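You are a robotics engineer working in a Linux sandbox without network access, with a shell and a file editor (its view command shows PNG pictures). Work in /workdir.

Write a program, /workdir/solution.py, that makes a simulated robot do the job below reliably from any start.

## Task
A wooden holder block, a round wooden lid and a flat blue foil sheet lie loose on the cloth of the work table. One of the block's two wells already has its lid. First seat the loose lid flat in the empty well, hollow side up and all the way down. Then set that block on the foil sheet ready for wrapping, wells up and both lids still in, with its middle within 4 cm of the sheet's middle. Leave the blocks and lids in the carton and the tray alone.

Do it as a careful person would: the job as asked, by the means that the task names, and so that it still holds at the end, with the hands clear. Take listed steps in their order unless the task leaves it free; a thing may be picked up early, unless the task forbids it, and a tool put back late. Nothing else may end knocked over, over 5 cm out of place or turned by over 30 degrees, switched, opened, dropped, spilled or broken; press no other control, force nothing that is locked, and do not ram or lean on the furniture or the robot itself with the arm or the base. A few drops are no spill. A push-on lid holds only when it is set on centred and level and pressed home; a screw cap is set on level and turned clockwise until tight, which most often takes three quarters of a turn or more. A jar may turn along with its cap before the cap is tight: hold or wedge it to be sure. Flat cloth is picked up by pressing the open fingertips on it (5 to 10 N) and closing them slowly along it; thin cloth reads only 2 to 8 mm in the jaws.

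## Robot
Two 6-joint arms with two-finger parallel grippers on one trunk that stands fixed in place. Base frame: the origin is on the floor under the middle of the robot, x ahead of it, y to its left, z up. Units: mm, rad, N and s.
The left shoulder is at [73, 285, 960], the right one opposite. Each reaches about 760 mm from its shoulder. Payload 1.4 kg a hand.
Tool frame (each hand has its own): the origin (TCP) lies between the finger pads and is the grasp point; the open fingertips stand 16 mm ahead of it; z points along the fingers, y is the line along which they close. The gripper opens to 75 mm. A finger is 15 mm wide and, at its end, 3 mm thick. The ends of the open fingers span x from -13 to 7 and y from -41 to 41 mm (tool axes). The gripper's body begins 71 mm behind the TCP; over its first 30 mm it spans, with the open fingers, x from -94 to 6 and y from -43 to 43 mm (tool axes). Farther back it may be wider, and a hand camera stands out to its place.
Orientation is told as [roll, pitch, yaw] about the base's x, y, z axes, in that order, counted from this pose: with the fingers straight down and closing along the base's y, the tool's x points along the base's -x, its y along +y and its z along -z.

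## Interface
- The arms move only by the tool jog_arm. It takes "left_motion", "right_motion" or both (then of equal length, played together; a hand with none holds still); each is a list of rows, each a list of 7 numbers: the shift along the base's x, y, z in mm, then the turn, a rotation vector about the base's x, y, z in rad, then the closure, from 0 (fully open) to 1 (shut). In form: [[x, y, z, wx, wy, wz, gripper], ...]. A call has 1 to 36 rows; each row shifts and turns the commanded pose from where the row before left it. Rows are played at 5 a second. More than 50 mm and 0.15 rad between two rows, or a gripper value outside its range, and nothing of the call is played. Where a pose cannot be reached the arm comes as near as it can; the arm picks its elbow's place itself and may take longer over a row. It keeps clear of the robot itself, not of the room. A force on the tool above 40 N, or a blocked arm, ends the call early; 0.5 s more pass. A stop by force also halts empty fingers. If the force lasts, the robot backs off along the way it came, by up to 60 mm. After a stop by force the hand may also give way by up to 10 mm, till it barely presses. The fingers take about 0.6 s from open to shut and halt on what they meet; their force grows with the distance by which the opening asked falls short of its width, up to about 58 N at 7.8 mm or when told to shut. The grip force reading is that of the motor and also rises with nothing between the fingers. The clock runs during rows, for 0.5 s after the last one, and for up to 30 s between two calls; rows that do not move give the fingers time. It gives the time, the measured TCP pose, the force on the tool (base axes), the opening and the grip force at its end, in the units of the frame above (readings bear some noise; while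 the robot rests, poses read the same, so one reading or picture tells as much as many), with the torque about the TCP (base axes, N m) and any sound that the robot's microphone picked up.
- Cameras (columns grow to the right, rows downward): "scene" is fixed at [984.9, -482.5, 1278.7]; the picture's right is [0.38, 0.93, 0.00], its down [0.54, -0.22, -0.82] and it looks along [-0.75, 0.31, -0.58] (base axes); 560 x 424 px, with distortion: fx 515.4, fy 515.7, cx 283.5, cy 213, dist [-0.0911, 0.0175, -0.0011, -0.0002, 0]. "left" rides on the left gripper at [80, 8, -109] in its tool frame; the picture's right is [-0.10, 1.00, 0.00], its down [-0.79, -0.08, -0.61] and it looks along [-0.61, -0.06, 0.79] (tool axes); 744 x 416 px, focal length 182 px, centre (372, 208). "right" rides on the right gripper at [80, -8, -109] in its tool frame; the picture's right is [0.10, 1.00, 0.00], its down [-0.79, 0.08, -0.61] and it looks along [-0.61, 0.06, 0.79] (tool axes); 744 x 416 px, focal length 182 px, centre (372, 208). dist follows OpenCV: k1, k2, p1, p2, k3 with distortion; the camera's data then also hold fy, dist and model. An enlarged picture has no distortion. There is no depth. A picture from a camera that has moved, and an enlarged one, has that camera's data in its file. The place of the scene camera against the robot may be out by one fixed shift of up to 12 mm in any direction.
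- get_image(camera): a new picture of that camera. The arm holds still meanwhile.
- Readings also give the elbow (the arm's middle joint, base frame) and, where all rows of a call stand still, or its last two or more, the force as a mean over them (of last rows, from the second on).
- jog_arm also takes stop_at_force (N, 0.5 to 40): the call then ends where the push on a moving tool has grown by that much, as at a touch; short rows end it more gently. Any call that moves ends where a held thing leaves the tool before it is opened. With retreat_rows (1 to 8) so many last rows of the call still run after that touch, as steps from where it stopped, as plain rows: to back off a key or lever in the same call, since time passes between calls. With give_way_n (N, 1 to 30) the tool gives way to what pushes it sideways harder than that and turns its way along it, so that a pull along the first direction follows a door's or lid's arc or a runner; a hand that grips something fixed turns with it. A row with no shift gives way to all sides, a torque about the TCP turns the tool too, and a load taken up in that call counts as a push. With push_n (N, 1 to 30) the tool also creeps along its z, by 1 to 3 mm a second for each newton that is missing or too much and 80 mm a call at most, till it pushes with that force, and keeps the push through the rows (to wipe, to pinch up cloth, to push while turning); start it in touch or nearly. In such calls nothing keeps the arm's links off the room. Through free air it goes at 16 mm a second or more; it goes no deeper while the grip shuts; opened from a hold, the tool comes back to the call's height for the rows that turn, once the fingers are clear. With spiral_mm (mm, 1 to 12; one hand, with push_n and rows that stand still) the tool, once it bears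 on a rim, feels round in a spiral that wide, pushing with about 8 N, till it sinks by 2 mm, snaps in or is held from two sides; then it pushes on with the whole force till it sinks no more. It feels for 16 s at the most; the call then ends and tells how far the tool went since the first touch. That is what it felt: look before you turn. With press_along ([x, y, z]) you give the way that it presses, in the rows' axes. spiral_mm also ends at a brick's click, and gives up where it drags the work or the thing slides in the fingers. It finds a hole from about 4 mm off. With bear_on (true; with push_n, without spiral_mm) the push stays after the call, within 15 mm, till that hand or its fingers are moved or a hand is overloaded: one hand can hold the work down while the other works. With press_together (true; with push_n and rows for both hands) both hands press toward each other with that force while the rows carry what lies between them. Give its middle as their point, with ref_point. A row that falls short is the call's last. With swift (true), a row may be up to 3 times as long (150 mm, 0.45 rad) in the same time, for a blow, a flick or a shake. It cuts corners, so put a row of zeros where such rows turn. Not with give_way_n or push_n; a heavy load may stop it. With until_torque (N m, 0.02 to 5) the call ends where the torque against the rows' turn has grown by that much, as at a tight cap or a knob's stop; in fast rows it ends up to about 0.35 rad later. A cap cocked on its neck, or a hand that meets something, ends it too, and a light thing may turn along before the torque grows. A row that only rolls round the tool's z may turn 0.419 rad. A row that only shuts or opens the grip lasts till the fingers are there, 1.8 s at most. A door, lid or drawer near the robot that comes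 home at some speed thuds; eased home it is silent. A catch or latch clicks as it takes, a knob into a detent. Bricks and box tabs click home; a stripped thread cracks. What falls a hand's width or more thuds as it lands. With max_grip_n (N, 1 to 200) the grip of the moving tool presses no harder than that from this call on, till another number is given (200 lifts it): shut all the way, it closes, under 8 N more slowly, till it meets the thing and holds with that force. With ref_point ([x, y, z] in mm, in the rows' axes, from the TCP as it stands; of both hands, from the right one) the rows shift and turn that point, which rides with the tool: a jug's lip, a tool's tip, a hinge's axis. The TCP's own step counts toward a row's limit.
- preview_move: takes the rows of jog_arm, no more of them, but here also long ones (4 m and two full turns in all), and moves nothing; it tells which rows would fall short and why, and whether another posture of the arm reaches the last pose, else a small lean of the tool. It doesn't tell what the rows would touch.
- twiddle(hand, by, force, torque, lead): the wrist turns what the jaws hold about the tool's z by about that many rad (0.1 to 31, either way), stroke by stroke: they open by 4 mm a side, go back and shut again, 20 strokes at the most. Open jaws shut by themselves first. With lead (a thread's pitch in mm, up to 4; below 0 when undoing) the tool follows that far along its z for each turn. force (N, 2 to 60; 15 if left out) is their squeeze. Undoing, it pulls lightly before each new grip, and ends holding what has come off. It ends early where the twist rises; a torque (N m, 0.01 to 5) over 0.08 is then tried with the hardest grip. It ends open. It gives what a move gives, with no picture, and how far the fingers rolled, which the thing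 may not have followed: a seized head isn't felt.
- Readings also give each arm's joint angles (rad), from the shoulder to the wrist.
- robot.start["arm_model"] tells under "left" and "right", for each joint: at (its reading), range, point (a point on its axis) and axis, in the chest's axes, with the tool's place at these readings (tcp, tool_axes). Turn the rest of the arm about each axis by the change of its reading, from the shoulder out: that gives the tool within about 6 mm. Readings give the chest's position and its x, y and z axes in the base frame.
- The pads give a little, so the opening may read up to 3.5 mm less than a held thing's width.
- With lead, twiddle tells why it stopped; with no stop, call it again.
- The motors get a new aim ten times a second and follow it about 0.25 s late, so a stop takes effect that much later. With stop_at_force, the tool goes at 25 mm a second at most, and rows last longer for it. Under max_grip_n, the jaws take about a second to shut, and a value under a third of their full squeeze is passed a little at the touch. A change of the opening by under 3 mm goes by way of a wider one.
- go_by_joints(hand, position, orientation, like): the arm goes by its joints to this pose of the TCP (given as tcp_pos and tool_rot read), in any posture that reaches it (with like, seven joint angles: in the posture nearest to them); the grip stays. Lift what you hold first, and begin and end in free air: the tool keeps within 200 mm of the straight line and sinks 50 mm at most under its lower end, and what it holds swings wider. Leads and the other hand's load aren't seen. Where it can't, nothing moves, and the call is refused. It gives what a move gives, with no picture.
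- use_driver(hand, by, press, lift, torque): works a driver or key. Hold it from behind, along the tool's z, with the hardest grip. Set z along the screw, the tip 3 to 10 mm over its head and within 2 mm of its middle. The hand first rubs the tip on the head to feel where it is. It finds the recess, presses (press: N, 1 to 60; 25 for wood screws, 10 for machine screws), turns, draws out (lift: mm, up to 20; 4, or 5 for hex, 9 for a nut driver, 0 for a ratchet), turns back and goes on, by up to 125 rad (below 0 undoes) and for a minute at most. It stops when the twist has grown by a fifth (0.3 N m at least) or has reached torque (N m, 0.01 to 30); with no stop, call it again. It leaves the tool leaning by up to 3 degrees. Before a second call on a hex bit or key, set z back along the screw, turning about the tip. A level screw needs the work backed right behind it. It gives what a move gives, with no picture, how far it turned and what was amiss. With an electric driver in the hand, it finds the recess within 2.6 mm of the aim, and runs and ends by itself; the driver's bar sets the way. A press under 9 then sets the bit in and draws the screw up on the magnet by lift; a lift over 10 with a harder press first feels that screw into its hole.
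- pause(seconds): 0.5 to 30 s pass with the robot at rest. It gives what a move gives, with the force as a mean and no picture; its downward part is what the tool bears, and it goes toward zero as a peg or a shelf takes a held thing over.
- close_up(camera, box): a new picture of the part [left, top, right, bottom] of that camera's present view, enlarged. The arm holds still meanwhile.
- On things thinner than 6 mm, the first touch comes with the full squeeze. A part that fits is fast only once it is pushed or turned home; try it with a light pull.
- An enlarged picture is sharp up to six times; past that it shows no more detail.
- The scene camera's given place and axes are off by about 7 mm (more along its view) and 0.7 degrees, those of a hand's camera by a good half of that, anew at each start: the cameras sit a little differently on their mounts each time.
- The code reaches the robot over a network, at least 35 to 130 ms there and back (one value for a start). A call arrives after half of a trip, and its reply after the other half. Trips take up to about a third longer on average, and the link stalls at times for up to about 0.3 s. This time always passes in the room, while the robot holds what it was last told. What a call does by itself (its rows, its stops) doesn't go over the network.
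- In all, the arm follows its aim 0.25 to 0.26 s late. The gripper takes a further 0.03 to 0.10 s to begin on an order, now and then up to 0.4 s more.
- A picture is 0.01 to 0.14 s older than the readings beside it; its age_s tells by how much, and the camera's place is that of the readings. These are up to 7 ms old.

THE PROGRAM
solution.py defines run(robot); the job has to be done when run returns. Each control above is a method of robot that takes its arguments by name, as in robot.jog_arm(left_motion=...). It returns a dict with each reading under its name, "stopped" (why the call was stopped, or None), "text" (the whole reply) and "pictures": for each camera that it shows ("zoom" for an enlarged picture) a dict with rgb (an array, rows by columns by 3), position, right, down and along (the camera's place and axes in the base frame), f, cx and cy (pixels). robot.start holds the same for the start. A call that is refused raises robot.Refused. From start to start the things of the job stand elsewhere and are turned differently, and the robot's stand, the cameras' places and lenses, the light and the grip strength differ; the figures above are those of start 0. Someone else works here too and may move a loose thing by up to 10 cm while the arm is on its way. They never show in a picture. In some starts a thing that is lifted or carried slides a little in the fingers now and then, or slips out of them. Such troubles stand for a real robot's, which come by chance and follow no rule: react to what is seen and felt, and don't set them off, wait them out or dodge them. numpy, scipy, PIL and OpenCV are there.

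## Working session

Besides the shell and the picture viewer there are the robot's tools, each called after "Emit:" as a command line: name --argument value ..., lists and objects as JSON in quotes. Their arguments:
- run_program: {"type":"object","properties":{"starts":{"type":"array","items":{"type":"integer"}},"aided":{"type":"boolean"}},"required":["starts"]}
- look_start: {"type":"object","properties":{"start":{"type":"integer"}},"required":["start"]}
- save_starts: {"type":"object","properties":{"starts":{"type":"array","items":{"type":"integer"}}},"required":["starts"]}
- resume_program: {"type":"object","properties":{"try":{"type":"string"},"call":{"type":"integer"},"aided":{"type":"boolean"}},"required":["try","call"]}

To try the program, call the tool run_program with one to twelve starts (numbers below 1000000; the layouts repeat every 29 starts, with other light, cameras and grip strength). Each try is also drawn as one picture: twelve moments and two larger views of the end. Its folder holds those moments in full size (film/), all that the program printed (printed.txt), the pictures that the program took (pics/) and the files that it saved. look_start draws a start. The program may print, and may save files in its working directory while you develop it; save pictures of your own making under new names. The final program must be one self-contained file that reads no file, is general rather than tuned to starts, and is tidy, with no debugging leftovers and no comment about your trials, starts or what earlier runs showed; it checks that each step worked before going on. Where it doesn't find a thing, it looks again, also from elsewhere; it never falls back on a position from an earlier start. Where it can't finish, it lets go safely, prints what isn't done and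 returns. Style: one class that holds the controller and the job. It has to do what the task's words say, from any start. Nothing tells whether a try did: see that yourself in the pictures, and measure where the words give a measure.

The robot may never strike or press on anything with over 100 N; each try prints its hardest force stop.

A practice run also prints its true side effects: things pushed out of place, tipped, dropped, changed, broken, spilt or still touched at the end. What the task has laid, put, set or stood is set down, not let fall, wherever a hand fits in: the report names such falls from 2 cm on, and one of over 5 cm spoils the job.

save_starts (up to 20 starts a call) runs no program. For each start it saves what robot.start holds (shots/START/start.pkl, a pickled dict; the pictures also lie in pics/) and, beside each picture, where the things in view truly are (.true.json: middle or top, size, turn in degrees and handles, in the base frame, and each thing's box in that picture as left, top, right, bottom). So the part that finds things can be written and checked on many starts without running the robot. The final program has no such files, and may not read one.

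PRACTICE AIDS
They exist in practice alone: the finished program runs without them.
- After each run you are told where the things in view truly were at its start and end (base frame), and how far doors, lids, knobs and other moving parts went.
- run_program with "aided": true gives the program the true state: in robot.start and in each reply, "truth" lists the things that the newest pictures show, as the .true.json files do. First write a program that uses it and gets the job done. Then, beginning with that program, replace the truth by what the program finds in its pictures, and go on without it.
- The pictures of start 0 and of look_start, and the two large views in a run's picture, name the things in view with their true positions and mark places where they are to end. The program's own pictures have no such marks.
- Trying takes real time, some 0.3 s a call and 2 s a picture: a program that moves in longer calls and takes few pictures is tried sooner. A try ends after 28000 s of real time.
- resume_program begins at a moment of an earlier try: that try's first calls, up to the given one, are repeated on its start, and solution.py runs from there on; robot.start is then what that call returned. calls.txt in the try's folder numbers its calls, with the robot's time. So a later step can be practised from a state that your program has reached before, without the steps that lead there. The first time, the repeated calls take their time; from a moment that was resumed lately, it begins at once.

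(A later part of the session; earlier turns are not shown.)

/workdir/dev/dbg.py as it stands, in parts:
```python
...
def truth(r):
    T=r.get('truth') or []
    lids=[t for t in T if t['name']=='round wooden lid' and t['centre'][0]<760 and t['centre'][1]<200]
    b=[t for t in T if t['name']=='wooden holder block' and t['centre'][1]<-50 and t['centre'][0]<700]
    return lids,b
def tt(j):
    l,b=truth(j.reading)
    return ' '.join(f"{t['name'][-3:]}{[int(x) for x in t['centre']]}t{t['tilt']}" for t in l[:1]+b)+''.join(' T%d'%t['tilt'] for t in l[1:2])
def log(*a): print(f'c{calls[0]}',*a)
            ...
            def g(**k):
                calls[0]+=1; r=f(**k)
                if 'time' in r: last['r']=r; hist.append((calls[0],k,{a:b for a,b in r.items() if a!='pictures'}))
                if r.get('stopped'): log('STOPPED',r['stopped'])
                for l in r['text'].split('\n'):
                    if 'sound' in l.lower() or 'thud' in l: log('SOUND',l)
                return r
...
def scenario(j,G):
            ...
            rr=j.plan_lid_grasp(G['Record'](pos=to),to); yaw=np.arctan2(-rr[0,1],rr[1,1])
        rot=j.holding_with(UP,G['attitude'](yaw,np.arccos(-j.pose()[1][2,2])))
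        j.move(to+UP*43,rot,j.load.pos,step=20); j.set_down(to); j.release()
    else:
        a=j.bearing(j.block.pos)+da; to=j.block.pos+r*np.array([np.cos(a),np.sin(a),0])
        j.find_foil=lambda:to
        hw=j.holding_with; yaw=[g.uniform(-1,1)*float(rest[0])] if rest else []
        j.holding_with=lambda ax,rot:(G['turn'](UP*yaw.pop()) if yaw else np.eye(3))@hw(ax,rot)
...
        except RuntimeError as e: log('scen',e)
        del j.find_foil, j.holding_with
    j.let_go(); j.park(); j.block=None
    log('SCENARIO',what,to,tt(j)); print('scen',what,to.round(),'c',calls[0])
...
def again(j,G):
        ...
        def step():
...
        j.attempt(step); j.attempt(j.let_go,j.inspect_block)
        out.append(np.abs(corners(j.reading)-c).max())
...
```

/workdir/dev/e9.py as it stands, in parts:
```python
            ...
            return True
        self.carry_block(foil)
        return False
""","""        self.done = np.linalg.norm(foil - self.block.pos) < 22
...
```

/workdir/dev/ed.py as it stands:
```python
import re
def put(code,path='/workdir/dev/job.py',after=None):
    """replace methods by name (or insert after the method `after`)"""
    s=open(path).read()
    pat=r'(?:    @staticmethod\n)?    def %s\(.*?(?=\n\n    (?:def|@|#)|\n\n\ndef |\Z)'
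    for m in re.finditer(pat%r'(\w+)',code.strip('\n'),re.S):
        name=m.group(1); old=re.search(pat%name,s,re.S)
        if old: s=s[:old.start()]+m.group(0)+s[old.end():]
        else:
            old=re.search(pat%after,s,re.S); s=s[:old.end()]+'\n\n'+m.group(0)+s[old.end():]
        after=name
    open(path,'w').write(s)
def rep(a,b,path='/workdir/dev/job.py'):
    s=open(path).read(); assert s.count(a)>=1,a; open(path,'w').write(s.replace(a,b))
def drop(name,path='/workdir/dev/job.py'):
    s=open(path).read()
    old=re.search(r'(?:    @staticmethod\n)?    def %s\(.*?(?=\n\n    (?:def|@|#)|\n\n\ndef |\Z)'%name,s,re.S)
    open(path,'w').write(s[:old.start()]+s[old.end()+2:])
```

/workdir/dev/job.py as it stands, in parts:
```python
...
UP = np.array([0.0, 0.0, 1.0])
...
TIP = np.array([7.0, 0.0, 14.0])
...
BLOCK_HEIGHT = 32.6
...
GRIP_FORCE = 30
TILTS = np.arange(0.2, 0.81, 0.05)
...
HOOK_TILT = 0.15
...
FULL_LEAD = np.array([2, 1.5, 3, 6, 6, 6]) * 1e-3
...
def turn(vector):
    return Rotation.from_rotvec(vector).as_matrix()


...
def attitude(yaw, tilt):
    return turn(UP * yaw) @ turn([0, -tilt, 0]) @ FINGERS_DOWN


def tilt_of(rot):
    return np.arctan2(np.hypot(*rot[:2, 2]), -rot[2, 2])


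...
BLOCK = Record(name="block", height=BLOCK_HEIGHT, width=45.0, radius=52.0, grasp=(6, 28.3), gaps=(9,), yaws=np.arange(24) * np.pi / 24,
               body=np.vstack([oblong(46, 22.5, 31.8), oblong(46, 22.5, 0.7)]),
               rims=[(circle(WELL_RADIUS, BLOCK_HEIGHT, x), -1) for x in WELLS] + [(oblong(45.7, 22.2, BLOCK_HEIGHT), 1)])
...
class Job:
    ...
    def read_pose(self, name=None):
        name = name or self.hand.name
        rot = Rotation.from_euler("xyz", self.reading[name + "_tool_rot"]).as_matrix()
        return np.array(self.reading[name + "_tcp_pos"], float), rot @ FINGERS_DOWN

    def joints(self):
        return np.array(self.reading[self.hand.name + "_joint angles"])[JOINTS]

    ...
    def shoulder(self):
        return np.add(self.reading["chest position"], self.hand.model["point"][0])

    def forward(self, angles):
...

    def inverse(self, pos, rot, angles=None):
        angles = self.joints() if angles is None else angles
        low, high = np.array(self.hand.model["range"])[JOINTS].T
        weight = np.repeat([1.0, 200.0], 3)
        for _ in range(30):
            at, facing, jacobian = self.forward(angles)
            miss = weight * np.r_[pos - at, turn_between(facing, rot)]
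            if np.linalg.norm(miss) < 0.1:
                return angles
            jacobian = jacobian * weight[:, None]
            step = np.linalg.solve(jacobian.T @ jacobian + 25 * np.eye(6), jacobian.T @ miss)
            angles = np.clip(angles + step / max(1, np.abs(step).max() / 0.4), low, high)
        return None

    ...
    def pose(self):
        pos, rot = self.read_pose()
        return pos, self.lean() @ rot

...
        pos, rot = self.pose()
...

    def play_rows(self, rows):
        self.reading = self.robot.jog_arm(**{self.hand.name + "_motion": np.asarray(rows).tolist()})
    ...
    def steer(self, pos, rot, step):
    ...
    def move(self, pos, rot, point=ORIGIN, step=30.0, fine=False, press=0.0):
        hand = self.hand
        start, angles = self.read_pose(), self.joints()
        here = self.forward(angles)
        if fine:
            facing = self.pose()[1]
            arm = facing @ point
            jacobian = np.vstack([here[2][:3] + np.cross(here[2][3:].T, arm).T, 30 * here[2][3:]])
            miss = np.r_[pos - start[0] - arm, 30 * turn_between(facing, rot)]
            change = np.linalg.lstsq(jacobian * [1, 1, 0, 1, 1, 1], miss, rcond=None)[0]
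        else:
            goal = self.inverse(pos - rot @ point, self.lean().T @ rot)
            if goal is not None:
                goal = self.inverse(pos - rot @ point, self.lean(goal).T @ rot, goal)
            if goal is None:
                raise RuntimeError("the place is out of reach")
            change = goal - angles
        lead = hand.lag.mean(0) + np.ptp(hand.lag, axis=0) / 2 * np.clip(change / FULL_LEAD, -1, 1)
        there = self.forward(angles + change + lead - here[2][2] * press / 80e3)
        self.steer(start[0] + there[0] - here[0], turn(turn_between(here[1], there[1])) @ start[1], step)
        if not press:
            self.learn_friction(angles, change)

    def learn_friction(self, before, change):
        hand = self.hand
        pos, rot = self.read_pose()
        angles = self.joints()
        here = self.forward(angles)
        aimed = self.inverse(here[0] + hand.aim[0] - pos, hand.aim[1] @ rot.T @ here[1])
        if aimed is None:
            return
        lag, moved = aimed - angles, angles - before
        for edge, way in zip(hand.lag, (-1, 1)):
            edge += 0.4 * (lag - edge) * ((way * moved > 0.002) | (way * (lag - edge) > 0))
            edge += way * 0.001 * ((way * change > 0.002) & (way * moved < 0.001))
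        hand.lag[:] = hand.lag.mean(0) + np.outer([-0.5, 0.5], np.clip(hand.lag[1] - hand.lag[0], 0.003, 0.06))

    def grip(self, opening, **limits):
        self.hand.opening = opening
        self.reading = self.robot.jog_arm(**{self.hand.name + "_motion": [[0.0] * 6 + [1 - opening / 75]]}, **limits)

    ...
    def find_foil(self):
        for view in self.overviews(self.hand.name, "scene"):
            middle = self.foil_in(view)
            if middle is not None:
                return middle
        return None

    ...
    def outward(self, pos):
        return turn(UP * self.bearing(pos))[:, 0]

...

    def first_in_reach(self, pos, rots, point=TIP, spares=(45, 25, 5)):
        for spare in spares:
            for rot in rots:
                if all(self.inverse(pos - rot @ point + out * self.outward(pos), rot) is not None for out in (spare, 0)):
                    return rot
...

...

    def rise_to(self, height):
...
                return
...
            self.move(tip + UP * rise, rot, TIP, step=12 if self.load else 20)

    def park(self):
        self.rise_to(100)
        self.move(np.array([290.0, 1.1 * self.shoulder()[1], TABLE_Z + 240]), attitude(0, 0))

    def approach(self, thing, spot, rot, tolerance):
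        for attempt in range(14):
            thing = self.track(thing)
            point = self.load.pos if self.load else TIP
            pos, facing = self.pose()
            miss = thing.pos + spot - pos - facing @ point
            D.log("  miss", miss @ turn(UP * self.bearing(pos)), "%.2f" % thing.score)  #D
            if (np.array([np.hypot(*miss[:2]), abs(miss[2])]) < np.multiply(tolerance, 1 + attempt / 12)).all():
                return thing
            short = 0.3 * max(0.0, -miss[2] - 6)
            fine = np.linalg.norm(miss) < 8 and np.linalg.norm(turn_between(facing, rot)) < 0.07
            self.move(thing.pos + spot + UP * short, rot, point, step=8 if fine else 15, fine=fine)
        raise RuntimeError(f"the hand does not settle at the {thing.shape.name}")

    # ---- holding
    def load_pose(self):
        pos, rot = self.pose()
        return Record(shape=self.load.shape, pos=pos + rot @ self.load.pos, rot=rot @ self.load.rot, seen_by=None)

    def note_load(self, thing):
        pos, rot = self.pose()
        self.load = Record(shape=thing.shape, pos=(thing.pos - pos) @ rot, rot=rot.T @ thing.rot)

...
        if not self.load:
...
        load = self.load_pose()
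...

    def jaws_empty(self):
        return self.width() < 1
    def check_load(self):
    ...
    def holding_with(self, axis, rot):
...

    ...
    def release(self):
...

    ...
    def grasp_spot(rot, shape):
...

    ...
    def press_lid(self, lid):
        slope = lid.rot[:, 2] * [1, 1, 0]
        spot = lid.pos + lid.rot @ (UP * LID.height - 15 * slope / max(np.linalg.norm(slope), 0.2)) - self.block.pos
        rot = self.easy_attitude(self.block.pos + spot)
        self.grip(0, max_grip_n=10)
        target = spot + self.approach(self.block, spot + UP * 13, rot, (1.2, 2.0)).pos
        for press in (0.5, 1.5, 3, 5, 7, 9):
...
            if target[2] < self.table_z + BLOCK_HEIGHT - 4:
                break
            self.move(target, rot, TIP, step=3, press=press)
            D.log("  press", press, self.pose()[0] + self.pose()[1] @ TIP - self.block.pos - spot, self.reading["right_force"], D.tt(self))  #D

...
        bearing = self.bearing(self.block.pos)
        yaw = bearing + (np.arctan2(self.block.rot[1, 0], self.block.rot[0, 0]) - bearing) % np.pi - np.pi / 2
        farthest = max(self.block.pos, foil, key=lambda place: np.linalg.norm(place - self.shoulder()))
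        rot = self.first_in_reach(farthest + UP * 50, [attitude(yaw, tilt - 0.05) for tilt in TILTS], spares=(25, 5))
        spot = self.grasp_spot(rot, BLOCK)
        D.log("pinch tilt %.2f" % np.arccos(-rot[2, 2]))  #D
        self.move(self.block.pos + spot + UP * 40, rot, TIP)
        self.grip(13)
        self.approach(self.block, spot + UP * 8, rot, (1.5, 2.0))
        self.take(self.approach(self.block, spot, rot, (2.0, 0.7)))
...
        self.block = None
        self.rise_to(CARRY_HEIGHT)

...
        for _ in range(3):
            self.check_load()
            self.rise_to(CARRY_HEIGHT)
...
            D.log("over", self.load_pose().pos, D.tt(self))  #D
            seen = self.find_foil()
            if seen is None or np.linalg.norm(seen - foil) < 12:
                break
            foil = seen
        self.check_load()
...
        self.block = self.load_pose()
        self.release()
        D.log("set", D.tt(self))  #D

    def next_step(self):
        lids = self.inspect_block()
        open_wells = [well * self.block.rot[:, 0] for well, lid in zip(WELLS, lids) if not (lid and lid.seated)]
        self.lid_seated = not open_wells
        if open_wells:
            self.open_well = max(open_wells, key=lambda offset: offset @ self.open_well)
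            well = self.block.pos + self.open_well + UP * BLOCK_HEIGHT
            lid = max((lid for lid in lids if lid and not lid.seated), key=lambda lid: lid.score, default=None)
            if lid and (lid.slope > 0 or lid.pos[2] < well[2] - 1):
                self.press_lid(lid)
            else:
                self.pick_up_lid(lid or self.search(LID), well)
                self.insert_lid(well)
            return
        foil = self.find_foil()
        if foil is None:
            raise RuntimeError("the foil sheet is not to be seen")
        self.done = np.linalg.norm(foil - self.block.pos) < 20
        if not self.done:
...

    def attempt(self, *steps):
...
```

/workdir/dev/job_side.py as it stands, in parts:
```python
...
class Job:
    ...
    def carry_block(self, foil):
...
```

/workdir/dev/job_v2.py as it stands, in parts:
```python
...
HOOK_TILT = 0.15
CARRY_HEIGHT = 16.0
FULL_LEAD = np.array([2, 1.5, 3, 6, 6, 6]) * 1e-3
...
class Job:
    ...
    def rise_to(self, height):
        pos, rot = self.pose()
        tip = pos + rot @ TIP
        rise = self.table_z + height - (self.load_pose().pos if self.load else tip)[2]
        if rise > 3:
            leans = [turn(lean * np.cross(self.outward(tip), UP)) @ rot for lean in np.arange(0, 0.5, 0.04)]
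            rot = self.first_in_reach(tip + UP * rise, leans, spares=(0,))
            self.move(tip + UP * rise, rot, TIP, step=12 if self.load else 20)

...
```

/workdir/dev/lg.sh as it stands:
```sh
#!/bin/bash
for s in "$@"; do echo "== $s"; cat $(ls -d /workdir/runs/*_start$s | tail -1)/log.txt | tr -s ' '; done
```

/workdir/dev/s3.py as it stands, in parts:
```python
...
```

View /workdir/dev/m.png

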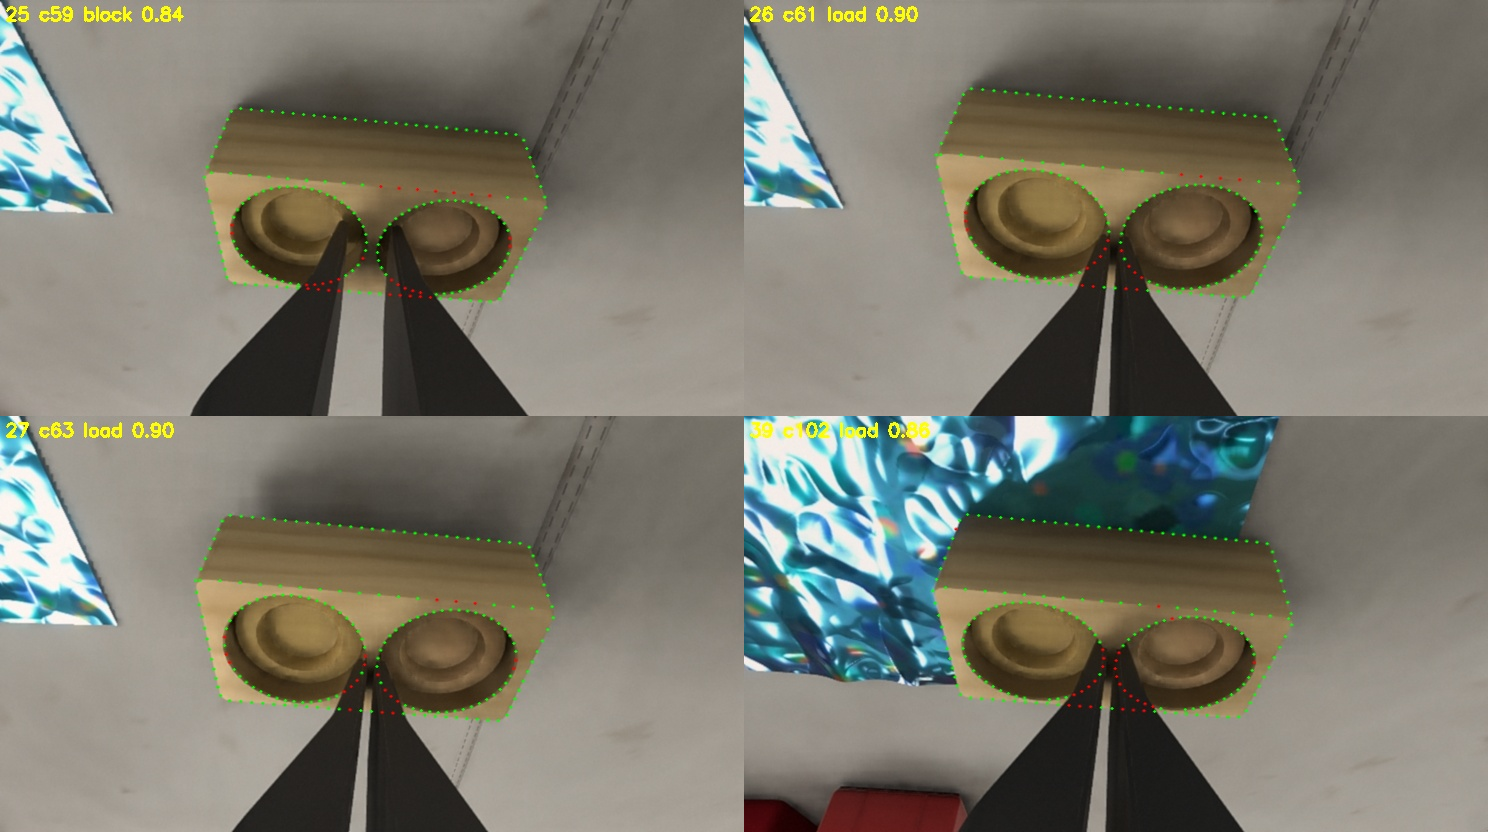

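```bash
cd /workdir && cat > dev/e13.py <<'E'
from ed import *
rep("CARRY_HEIGHT = 16.0","CARRY_HEIGHT = 21.0")
put('''
    def tip(self):
        pos, rot = self.pose()
        return pos + rot @ TIP
''',after='pose')
put('''
    def lowest_z(self):
        if not self.load:
            return self.tip()[2]
        load = self.load_pose()
        return load.pos[2] + (load.shape.body @ load.rot[2]).min()
''',after='note_load')
put('''
    def rise_to(self, height):
        for _ in range(4 if self.load else 1):
            tip, rot = self.tip(), self.pose()[1]
            rise = self.table_z + height - self.lowest_z()
            if rise < 3:
                return
            leans = [turn(lean * np.cross(self.outward(tip), UP)) @ rot for lean in np.arange(0, 0.5, 0.04)]
            rot = self.first_in_reach(tip + UP * rise, leans, spares=(0,))
            self.move(tip + UP * rise, rot, TIP, step=12 if self.load else 20)

    def take(self, thing):
        self.grip(0, max_grip_n=GRIP_FORCE)
        self.note_load(thing)
        self.taken_from = thing.pos, self.pose()[1]
        self.check_load()
        self.taken_from = self.load_pose().pos, self.pose()[1]
        D.log("taken", self.tip() - self.load_pose().pos, D.tt(self))  #D

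    def set_down(self, place):
        level = self.taken_from[0][2]
        z = self.load_pose().pos[2] + min(0.0, level + 7 - self.lowest_z())
        self.move(np.r_[place[:2], z], self.pose()[1], self.load.pos, step=4)
        expected = height = self.lowest_z() - level
        while 1.6 < height < expected + 10:
            drop = np.clip(height - 1.6, 1.2, 4)
            self.steer(self.hand.aim[0] - UP * drop, self.hand.aim[1], step=4)
            expected, height = expected - drop, self.lowest_z() - level
            D.log("  down %.1f %.1f" % (height, expected), self.load_pose().pos, self.reading[self.hand.name + "_force"], D.tt(self))  #D
''')
put('''
    def pick_up_block(self, foil):
        bearing = self.bearing(self.block.pos)
        yaw = bearing + (np.arctan2(self.block.rot[1, 0], self.block.rot[0, 0]) - bearing) % np.pi - np.pi / 2
        farthest = max(self.block.pos, foil, key=lambda place: np.linalg.norm(place - self.shoulder()))
        rot = self.first_in_reach(farthest + UP * 50, [attitude(yaw, tilt - 0.05) for tilt in TILTS], spares=(25, 5))
        spot = self.grasp_spot(rot, BLOCK)
        D.log("pinch tilt %.2f" % np.arccos(-rot[2, 2]))  #D
        self.move(self.block.pos + spot + UP * 40, rot, TIP)
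        self.grip(13)
        self.approach(self.block, spot + UP * 8, rot, (1.5, 2.0))
        self.take(self.approach(self.block, spot, rot, (2.0, 0.7)))
        D.log("pinched", self.tip() - self.load_pose().pos, D.tt(self))  #D
        if self.tip()[2] > self.load_pose().pos[2] + BLOCK_HEIGHT - 2.3:
            raise RuntimeError("the fingers hold too little of the block")
        self.block = None
        self.rise_to(CARRY_HEIGHT)

    def place_block(self, foil):
        for _ in range(3):
            self.check_load()
            self.rise_to(CARRY_HEIGHT)
            goal, rot = np.r_[foil[:2], self.table_z + CARRY_HEIGHT], self.pose()[1]
            rot = self.first_in_reach(goal, self.leans(goal, self.holding_with(UP, rot)), self.load.pos, spares=(8, 0))
            self.move(goal, rot, self.load.pos, step=20)
            D.log("over", self.load_pose().pos, D.tt(self))  #D
            seen = self.find_foil()
            if seen is None or np.linalg.norm(seen - foil) < 12:
                break
            foil = seen
        self.check_load()
        self.set_down(goal)
        self.block = self.load_pose()
        self.release()
        D.log("set", D.tt(self))  #D
''',after='carry_block')
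drop('carry_block')
put('''
    def leans(self, pos, rot):
        return [turn(lean * np.cross(self.outward(pos), UP)) @ rot for lean in np.arange(0, 0.5, 0.04)]
''',after='outward')
rep('''            leans = [turn(lean * np.cross(self.outward(tip), UP)) @ rot for lean in np.arange(0, 0.5, 0.04)]
            rot = self.first_in_reach(tip + UP * rise, leans, spares=(0,))
''','''            rot = self.first_in_reach(tip + UP * rise, self.leans(tip, rot), spares=(0,))
''')
rep("            self.carry_block(foil)\n","            self.pick_up_block(foil)\n            self.place_block(foil)\n")
rep('''            pos, facing = self.pose()
            target[2] = (pos + facing @ TIP)[2] - 4
''','''            target[2] = self.tip()[2] - 4
''')
rep("        try: j.carry_block(to)","        try: j.pick_up_block(to); j.place_block(to)",'dev/dbg.py')
rep('''            f=j.find_foil()+[*g.uniform(-7,7,2),0]; j.carry_block(f)
''','''            f=j.find_foil()+[*g.uniform(-7,7,2),0]; j.pick_up_block(f)
            if os.path.exists('/workdir/dev/DROP'):
                f=f+[g.uniform(-10,20),g.uniform(0,130),0]
                j.move(np.r_[f[:2],j.table_z+float(open('/workdir/dev/DROP').read())],j.pose()[1],j.load.pos,step=20)
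                h=truth(j.reading)[1][0]['centre']; j.block=j.load_pose(); j.grip(14); j.load=None; log('DROP',h,tt(j))
            else: j.place_block(f)
''','dev/dbg.py')
E
PYTHONPATH=dev python3 dev/e13.py; cp dev/job.py solution.py; echo 8 > dev/AGAIN; echo 22 > dev/DROP; grep -n "def first_in_reach" -A8 dev/job.py
```

```text
543:    def first_in_reach(self, pos, rots, point=TIP, spares=(45, 25, 5)):
544-        for spare in spares:
545-            for rot in rots:
546-                if all(self.inverse(pos - rot @ point + out * self.outward(pos), rot) is not None for out in (spare, 0)):
547-                    return rot
548-        raise RuntimeError("the place is out of reach")
549-
550-    def easy_attitude(self, pos):
551-        return self.first_in_reach(pos, [attitude(self.bearing(pos), tilt) for tilt in TILTS])
```

Emit:
run_program --starts '[40,45,46,47]' --aided true

```text
start 40: the program ran to its end; ended at 262 s after 307 calls; force stops 0; side effects: none; picture: runs/043_start40/film.png
truly, at the start (base frame, mm): round wooden lid middle [552.0, -72.0, 725.0], turned 51.0 degrees; block top [565.0, -279.0, 735.0], turned -90.0 degrees; wooden holder block middle [565.0, -300.0, 736.0], turned -90.0 degrees; foil wrapping sheet middle [515.0, -490.0, 721.0], its own corners [[430.0, -405.0, 720.0], [441.0, -581.0, 722.0], [599.0, -575.0, 720.0], [590.0, -396.0, 720.0]], 100% lying open; foil wrapping sheet middle [510.0, 650.0, 721.0], its own corners [[438.0, 745.0, 721.0], [425.0, 566.0, 720.0], [584.0, 555.0, 720.0], [595.0, 733.0, 721.0]], 100% lying open; round wooden lid middle [565.0, -322.0, 740.0], turned -90.0 degrees; wooden holder block middle [735.0, 175.0, 741.0], turned -82.0 degrees; square unfinished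 wooden box middle [828.0, 358.0, 806.0], turned -90.0 degrees; low unfinished wooden box middle [824.0, 458.0, 806.0], turned -90.0 degrees
truly, at the end (base frame, mm): round wooden lid middle [522.0, -402.0, 741.0], turned 29.0 degrees; block top [521.0, -402.0, 735.0], turned -93.0 degrees; wooden holder block middle [520.0, -423.0, 737.0], turned -93.0 degrees; foil wrapping sheet middle [515.0, -490.0, 721.0], its own corners [[432.0, -403.0, 720.0], [439.0, -581.0, 721.0], [599.0, -576.0, 720.0], [591.0, -397.0, 720.0]], 100% lying open; round wooden lid middle [520.0, -444.0, 741.0], turned -105.0 degrees
truly, parts that move: tape roll turns from 0 (shut) to 360 (open) degrees: 0 at the start, 0 to 0 on the way, 0 at the end; gift box lid turns from 0 (shut) to 100 (open) degrees: -0 at the start, -0 to -0 on the way, -0 at the end; near storage box clip turns from 0 (shut) to 70 (open) degrees: 0 at the start, 0 to 0 on the way, 0 at the end
Setback: the place is out of reach|foil [1. 1. 1. 1. 1. 1. 1. 1. 1.]|Done: both lids are seated and the block stands in the middle of the f calls 307 t 262.1

start 45: the program ran to its end; ended at 248 s after 276 calls; force stops 0; side effects: none; picture: runs/043_start45/film.png
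truly, at the start (base frame, mm): round wooden lid middle [554.0, -8.0, 725.0], turned 150.0 degrees; block top [515.0, -229.0, 735.0], turned -90.0 degrees; wooden holder block middle [515.0, -250.0, 736.0], turned -90.0 degrees; foil wrapping sheet middle [465.0, -440.0, 721.0], its own corners [[380.0, -355.0, 720.0], [391.0, -531.0, 722.0], [549.0, -525.0, 720.0], [540.0, -346.0, 720.0]], 100% lying open; round wooden lid middle [515.0, -272.0, 740.0], turned -90.0 degrees; long unfinished wooden box middle [695.0, 450.0, 749.0], turned -90.0 degrees; foil wrapping sheet middle [460.0, 700.0, 721.0], its own corners [[388.0, 795.0, 721.0], [374.0, 616.0, 720.0], [534.0, 605.0, 720.0], [545.0, 783.0, 721.0]], 100% lying open; wooden holder block middle [685.0, 225.0, 741.0], turned -82.0 degrees; square unfinished wooden box middle [778.0, 408.0, 806.0], turned -90.0 degrees; tape strip middle [636.0, -535.0, 786.0], turned -91.0 degrees; low unfinished wooden box middle [774.0, 508.0, 806.0], turned -90.0 degrees; square unfinished wooden box middle [778.0, 408.0, 751.0], turned -90.0 degrees; low unfinished wooden box middle [774.0, 508.0, 751.0], turned -90.0 degrees; tape strip middle [636.0, -586.0, 786.0], turned -91.0 degrees
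truly, at the end (base frame, mm): round wooden lid middle [474.0, -404.0, 741.0], turned 120.0 degrees; block top [474.0, -403.0, 735.0], turned -94.0 degrees; wooden holder block middle [473.0, -424.0, 737.0], turned -94.0 degrees; foil wrapping sheet middle [465.0, -440.0, 721.0], its own corners [[381.0, -355.0, 720.0], [391.0, -532.0, 721.0], [550.0, -525.0, 720.0], [540.0, -346.0, 720.0]], 100% lying open; round wooden lid middle [471.0, -446.0, 741.0], turned -99.0 degrees; tape strip middle [636.0, -535.0, 786.0], turned -91.0 degrees
truly, parts that move: tape roll turns from 0 (shut) to 360 (open) degrees: 0 at the start, 0 to 0 on the way, 0 at the end; gift box lid turns from 0 (shut) to 100 (open) degrees: -0 at the start, -0 to -0 on the way, -0 at the end; near storage box clip turns from 0 (shut) to 70 (open) degrees: 0 at the start, 0 to 0 on the way, 0 at the end
foil [1. 1. 0. 0. 0. 0. 0. 0. 1.]|Done: both lids are seated and the block stands in the middle of the f calls 276 t 248.1

start 46: the program ran to its end; ended at 238 s after 281 calls; force stops 0; side effects: wooden holder block was let fall 2 cm into its place; picture: runs/043_start46/film.png
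truly, at the start (base frame, mm): round wooden lid middle [455.0, -59.0, 725.0], turned 89.0 degrees; block top [515.0, -229.0, 735.0], turned -90.0 degrees; wooden holder block middle [515.0, -250.0, 736.0], turned -90.0 degrees; foil wrapping sheet middle [465.0, -440.0, 721.0], its own corners [[380.0, -355.0, 720.0], [391.0, -531.0, 722.0], [549.0, -525.0, 720.0], [540.0, -346.0, 720.0]], 100% lying open; round wooden lid middle [515.0, -272.0, 740.0], turned -90.0 degrees; long unfinished wooden box middle [695.0, 450.0, 749.0], turned -90.0 degrees; foil wrapping sheet middle [460.0, 700.0, 721.0], its own corners [[388.0, 795.0, 721.0], [374.0, 616.0, 720.0], [534.0, 605.0, 720.0], [545.0, 783.0, 721.0]], 100% lying open; square unfinished wooden box middle [778.0, 408.0, 806.0], turned -90.0 degrees; low unfinished wooden box middle [774.0, 508.0, 806.0], turned -90.0 degrees; square unfinished wooden box middle [778.0, 408.0, 751.0], turned -90.0 degrees; tape strip middle [636.0, -535.0, 786.0], turned -91.0 degrees
truly, at the end (base frame, mm): round wooden lid middle [468.0, -319.0, 741.0], turned 58.0 degrees; block top [467.0, -319.0, 735.0], turned -98.0 degrees; wooden holder block middle [465.0, -341.0, 737.0], turned -98.0 degrees; foil wrapping sheet middle [462.0, -441.0, 721.0], its own corners [[381.0, -352.0, 720.0], [384.0, -530.0, 723.0], [543.0, -529.0, 720.0], [540.0, -350.0, 720.0]], 100% lying open; round wooden lid middle [462.0, -361.0, 741.0], turned -102.0 degrees; tape strip middle [636.0, -535.0, 786.0], turned -91.0 degrees
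truly, parts that move: tape roll turns from 0 (shut) to 360 (open) degrees: 0 at the start, 0 to 0 on the way, 0 at the end; gift box lid turns from 0 (shut) to 100 (open) degrees: -0 at the start, -0 to -0 on the way, -0 at the end; near storage box clip turns from 0 (shut) to 70 (open) degrees: 0 at the start, 0 to 0 on the way, 0 at the end
Setback: stopped in row 5 (right hand): the held thing left the tool; |Setback: stopped in row 5 (right hand): the held thing left the tool; |foil [1. 6. 1. 0. 1. 1. 2. 1. 6.]|Done: both lids are seated and the block stands in the middle of the f calls 281 t 238.5

start 47: the program ran to its end; ended at 238 s after 283 calls; force stops 0; side effects: wooden holder block was let fall 2 cm into its place; picture: runs/043_start47/film.png
truly, at the start (base frame, mm): round wooden lid middle [473.0, -7.0, 725.0], turned -121.0 degrees; block top [465.0, -229.0, 735.0], turned -90.0 degrees; wooden holder block middle [465.0, -250.0, 736.0], turned -90.0 degrees; foil wrapping sheet middle [415.0, -440.0, 721.0], its own corners [[330.0, -355.0, 720.0], [341.0, -531.0, 722.0], [499.0, -525.0, 720.0], [490.0, -346.0, 720.0]], 100% lying open; long unfinished wooden box middle [645.0, 450.0, 749.0], turned -90.0 degrees; square unfinished wooden box middle [728.0, 408.0, 806.0], turned -90.0 degrees; round wooden lid middle [465.0, -272.0, 740.0], turned -90.0 degrees; low unfinished wooden box middle [724.0, 508.0, 806.0], turned -90.0 degrees; square unfinished wooden box middle [728.0, 408.0, 751.0], turned -90.0 degrees; foil wrapping sheet middle [410.0, 700.0, 721.0], its own corners [[338.0, 795.0, 721.0], [324.0, 616.0, 720.0], [484.0, 605.0, 720.0], [495.0, 783.0, 721.0]], 100% lying open; wooden holder block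 middle [733.0, 311.0, 741.0], turned -178.0 degrees; wooden holder block middle [724.0, 265.0, 741.0], turned -179.0 degrees; low unfinished wooden box middle [724.0, 508.0, 751.0], turned -90.0 degrees; wooden holder block middle [707.0, 143.0, 761.0], turned -167.0 degrees; unfinished wooden box middle [802.0, 507.0, 823.0], turned -90.0 degrees; tape strip middle [586.0, -535.0, 786.0], turned -91.0 degrees
truly, at the end (base frame, mm): round wooden lid middle [429.0, -321.0, 741.0], turned -145.0 degrees; block top [429.0, -321.0, 735.0], turned -90.0 degrees; wooden holder block middle [429.0, -343.0, 737.0], turned -90.0 degrees; foil wrapping sheet middle [407.0, -439.0, 721.0], its own corners [[329.0, -348.0, 720.0], [326.0, -526.0, 721.0], [486.0, -530.0, 720.0], [489.0, -351.0, 720.0]], 100% lying open; round wooden lid middle [429.0, -364.0, 741.0], turned -92.0 degrees; tape strip middle [586.0, -535.0, 786.0], turned -91.0 degrees; tape strip middle [586.0, -586.0, 786.0], turned -91.0 degrees; long unfinished wooden box middle [645.0, 450.0, 749.0], turned -90.0 degrees
truly, parts that move: tape roll turns from 0 (shut) to 360 (open) degrees: 0 at the start, 0 to 0 on the way, 0 at the end; gift box lid turns from 0 (shut) to 100 (open) degrees: -0 at the start, -0 to -0 on the way, -0 at the end; near storage box clip turns from 0 (shut) to 70 (open) degrees: 0 at the start, 0 to 0 on the way, 0 at the end
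Setback: stopped in row 5 (right hand): the held thing left the tool; |Setback: stopped in row 2 (right hand): the held thing left the tool; |Setback: stopped in row 5 (right hand): the held thing left the tool; |foil [ 1.  2.  1.  1.  1. 14.  0.  1.  0.]|Done: both lids are seated and the block stands in the middle of the f calls 283 t 238.0
```

```bash
cd /workdir && rm dev/AGAIN dev/DROP; python3 dev/s3.py 43; dev/lg.sh 40 | cut -c1-150 | grep -v "open \|lid?" | grep -B5 -A2 Setback; grep -h DROP runs/043*/log.txt | awk '{print $5,$(NF-1),$NF}' | tr '\n' ';'; grep -h "pinched" runs/043*/log.txt | tr -d '[]' | awk '{print $5}' | sort | tr '\n' ' '
```

```text
043_start40 [([-5.9, 0.2, 27.9], [8, 19, 26]), ([-5.6, 0.2, 27.8], [14, 23, 28, 0])]
043_start45 [([-5.6, 0.5, 28.4], [15, 19]), ([-5.6, 0.7, 28.7], [17, 21, 23, 0, 0])]
043_start46 [([-5.9, -0.3, 27.6], [16, 17, 16]), ([-6.7, -0.5, 27.3], [0, 0, 0, 0])]
043_start47 [([-7.5, 0.4, 27.3], [11, 14, 21, 23]), ([-6.1, 0.2, 29.1], [0, 0, 0, 0])]
c104 miss [-0.1 0.2 0.8] 0.87
c106 load [ 7. -0. 42.3] [ 0.7 -0.1] 0.83 2.6
c106 taken [-5.6 0.2 27.8] lid[519, -472, 741]t1 ock[518, -494, 737]t1 T1
c106 pinched [-5.6 0.2 27.8] lid[519, -472, 741]t1 ock[518, -494, 737]t1 T1
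c110 DROP [546.0, -483.0, 765.0] lid[536, -458, 741]t0 ock[536, -479, 737]t0 T0
Setback: the place is out of reach
c110 lid[536, -458, 741]t0 ock[536, -479, 737]t0 T0
c111 foil right [ 523.2 -487.9] [156.6 181.6]
765.0] 737]t0 T0;757.0] 737]t0 T0;746.0] 737]t0 T0;755.0] 737]t0 T0;760.0] 737]t0 T0;759.0] 737]t0 T0;755.0] 737]t0 T0;755.0] 737]t0 T0;760.0] 737]t0 T0;757.0] 737]t0 T0;758.0] 737]t0 T0;754.0] 737]t0 T0;757.0] 737]t0 T0;756.0] 737]t0 T0;758.0] 737]t0 T0;756.0] 737]t0 T0;757.0] 737]t0 T0;758.0] 737]t0 T0;756.0] 737]t0 T0;758.0] 737]t0 T0;758.0] 737]t0 T0;759.0] 737]t0 T0;758.0] 737]t0 T0;758.0] 737]t0 T0;756.0] 737]t0 T0;757.0] 737]t0 T0;759.0] 737]t0 T0;26.9 27.2 27.3 27.3 27.3 27.4 27.4 27.5 27.6 27.6 27.6 27.6 27.7 27.7 27.7 27.8 27.9 27.9 27.9 28.1 28.2 28.2 28.2 28.4 28.4 28.4 28.4 28.5 28.6 28.7 28.7 28.7 28.7 28.8 29.1 29.1 
```

```bash
cd /workdir && cat > dev/r2.py <<'E'
import pickle, sys, numpy as np
sys.path.insert(0,'dev')
import job as J
from types import SimpleNamespace as R
np.set_printoptions(precision=3,suppress=True,linewidth=200)
st,H=pickle.load(open('runs/043_start40/hist.pkl','rb'))
j=J.Job(R(start=st)); print(np.array(j.hand.model['range'])[J.JOINTS].T)
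for c,k,r in H:
    if 103<=c<=111 and 'right_motion' in k:
        j.reading=r; print(c,r['right_tcp_pos'],j.joints(),np.linalg.svd(j.forward(j.joints())[2]*np.repeat([1,200],3)[:,None])[1][-1], np.sum(k['right_motion'],0)[:3])
j.reading=[r for c,k,r in H if c==110][0]
tip,rot=j.tip(),j.pose()[1]
for q in j.leans(tip,rot): print(round(J.tilt_of(q),2), j.inverse(tip+J.UP*25-q@J.TIP,q))
E
python3 dev/r2.py; dev/lg.sh 40 | grep "pinch tilt"
```

```text
[[-2.583 -1.536  0.035 -1.536  0.035 -2.059]
 [ 3.019  2.059  3.054  1.536  3.107  2.059]]
103 [518.2, -490.1, 762.8] [-0.393  1.19   0.826  1.021  1.48  -0.353] 36.212130203342596 [-1.005  0.494 -1.752]
105 [519.1, -491.1, 763.1] [-0.394  1.19   0.824  1.019  1.482 -0.353] 36.09169529983717 [0. 0. 0.]
107 [517.7, -490.1, 777.8] [-0.393  1.178  0.791  1.075  1.484 -0.353] 34.39812150644625 [ 6.024 -3.544 34.558]
108 [518.8, -490.4, 786.9] [-0.393  1.168  0.773  1.098  1.484 -0.353] 33.43407929814744 [-0.48   1.327  3.103]
109 [535.7, -475.9, 777.8] [-0.356  1.314  0.52   1.22   1.485 -0.318] 18.255324193095497 [ 14.643  16.277 -15.711]
110 [535.7, -475.4, 775.5] [-0.354  1.316  0.525  1.211  1.487 -0.318] 18.55426379231603 [0. 0. 0.]
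0.12 [-0.354  1.325  0.408  1.32   1.487 -0.318]
0.15 [-0.354  1.192  0.67   1.152  1.487 -0.318]
0.19 [-0.354  1.111  0.826  1.036  1.487 -0.318]
0.22 [-0.354  1.047  0.951  0.936  1.487 -0.318]
0.26 [-0.354  0.992  1.058  0.844  1.487 -0.318]
0.3 [-0.354  0.943  1.154  0.756  1.487 -0.318]
0.34 [-0.353  0.9    1.24   0.673  1.487 -0.318]
0.38 [-0.353  0.86   1.321  0.592  1.488 -0.318]
0.42 [-0.353  0.824  1.397  0.513  1.488 -0.318]
0.46 [-0.353  0.79   1.469  0.434  1.488 -0.318]
0.49 [-0.353  0.76   1.537  0.357  1.488 -0.318]
0.53 [-0.353  0.733  1.601  0.28   1.488 -0.318]
0.57 [-0.353  0.708  1.663  0.203  1.488 -0.318]
c46 pinch tilt 0.20
c86 pinch tilt 0.20
c111 pinch tilt 0.25
c139 pinch tilt 0.15
c179 pinch tilt 0.15
c207 pinch tilt 0.15
c233 pinch tilt 0.20
c259 pinch tilt 0.20
c282 pinch tilt 0.20
```

```bash
cd /workdir && cat > dev/e14.py <<'E'
from ed import *
rep("CARRY_HEIGHT = 21.0","CARRY_HEIGHT = 20.0")
put('''
    def posture(self, pos, rot, point):
        angles = self.joints()
        for _ in range(2):
            angles = self.inverse(pos - rot @ point, self.lean(angles).T @ rot, angles)
            if angles is None:
                break
        return angles
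''',after='lean')
put('''
    def lean(self, angles):
        return turn(self.forward(angles)[2][3:, 3:] @ self.hand.wrist_error)

    def pose(self):
        pos, rot = self.read_pose()
        return pos, self.lean(self.joints()) @ rot
''')
rep('''            goal = self.inverse(pos - rot @ point, self.lean().T @ rot)
            if goal is not None:
                goal = self.inverse(pos - rot @ point, self.lean(goal).T @ rot, goal)
''','''            goal = self.posture(pos, rot, point)
''')
rep("self.inverse(pos - rot @ point + out * self.outward(pos), rot) is not None","self.posture(pos + out * self.outward(pos), rot, point) is not None")
rep('''    def inverse(self, pos, rot, angles=None):
        angles = self.joints() if angles is None else angles
''','''    def inverse(self, pos, rot, angles):
''')
rep("hand.aim[1] @ rot.T @ here[1])","hand.aim[1] @ rot.T @ here[1], angles)")
rep("self.leans(tip, rot), spares=(0,))","self.leans(tip, rot), spares=(8, 0))")
E
PYTHONPATH=dev python3 dev/e14.py; cp dev/job.py solution.py; grep -n "self.inverse\|self.lean(" dev/job.py; echo "5 14 2" > dev/JAM
```

```text
139:            angles = self.inverse(pos - rot @ point, self.lean(angles).T @ rot, angles)
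146:        return pos, self.lean(self.joints()) @ rot
193:        aimed = self.inverse(here[0] + hand.aim[0] - pos, hand.aim[1] @ rot.T @ here[1], angles)
```

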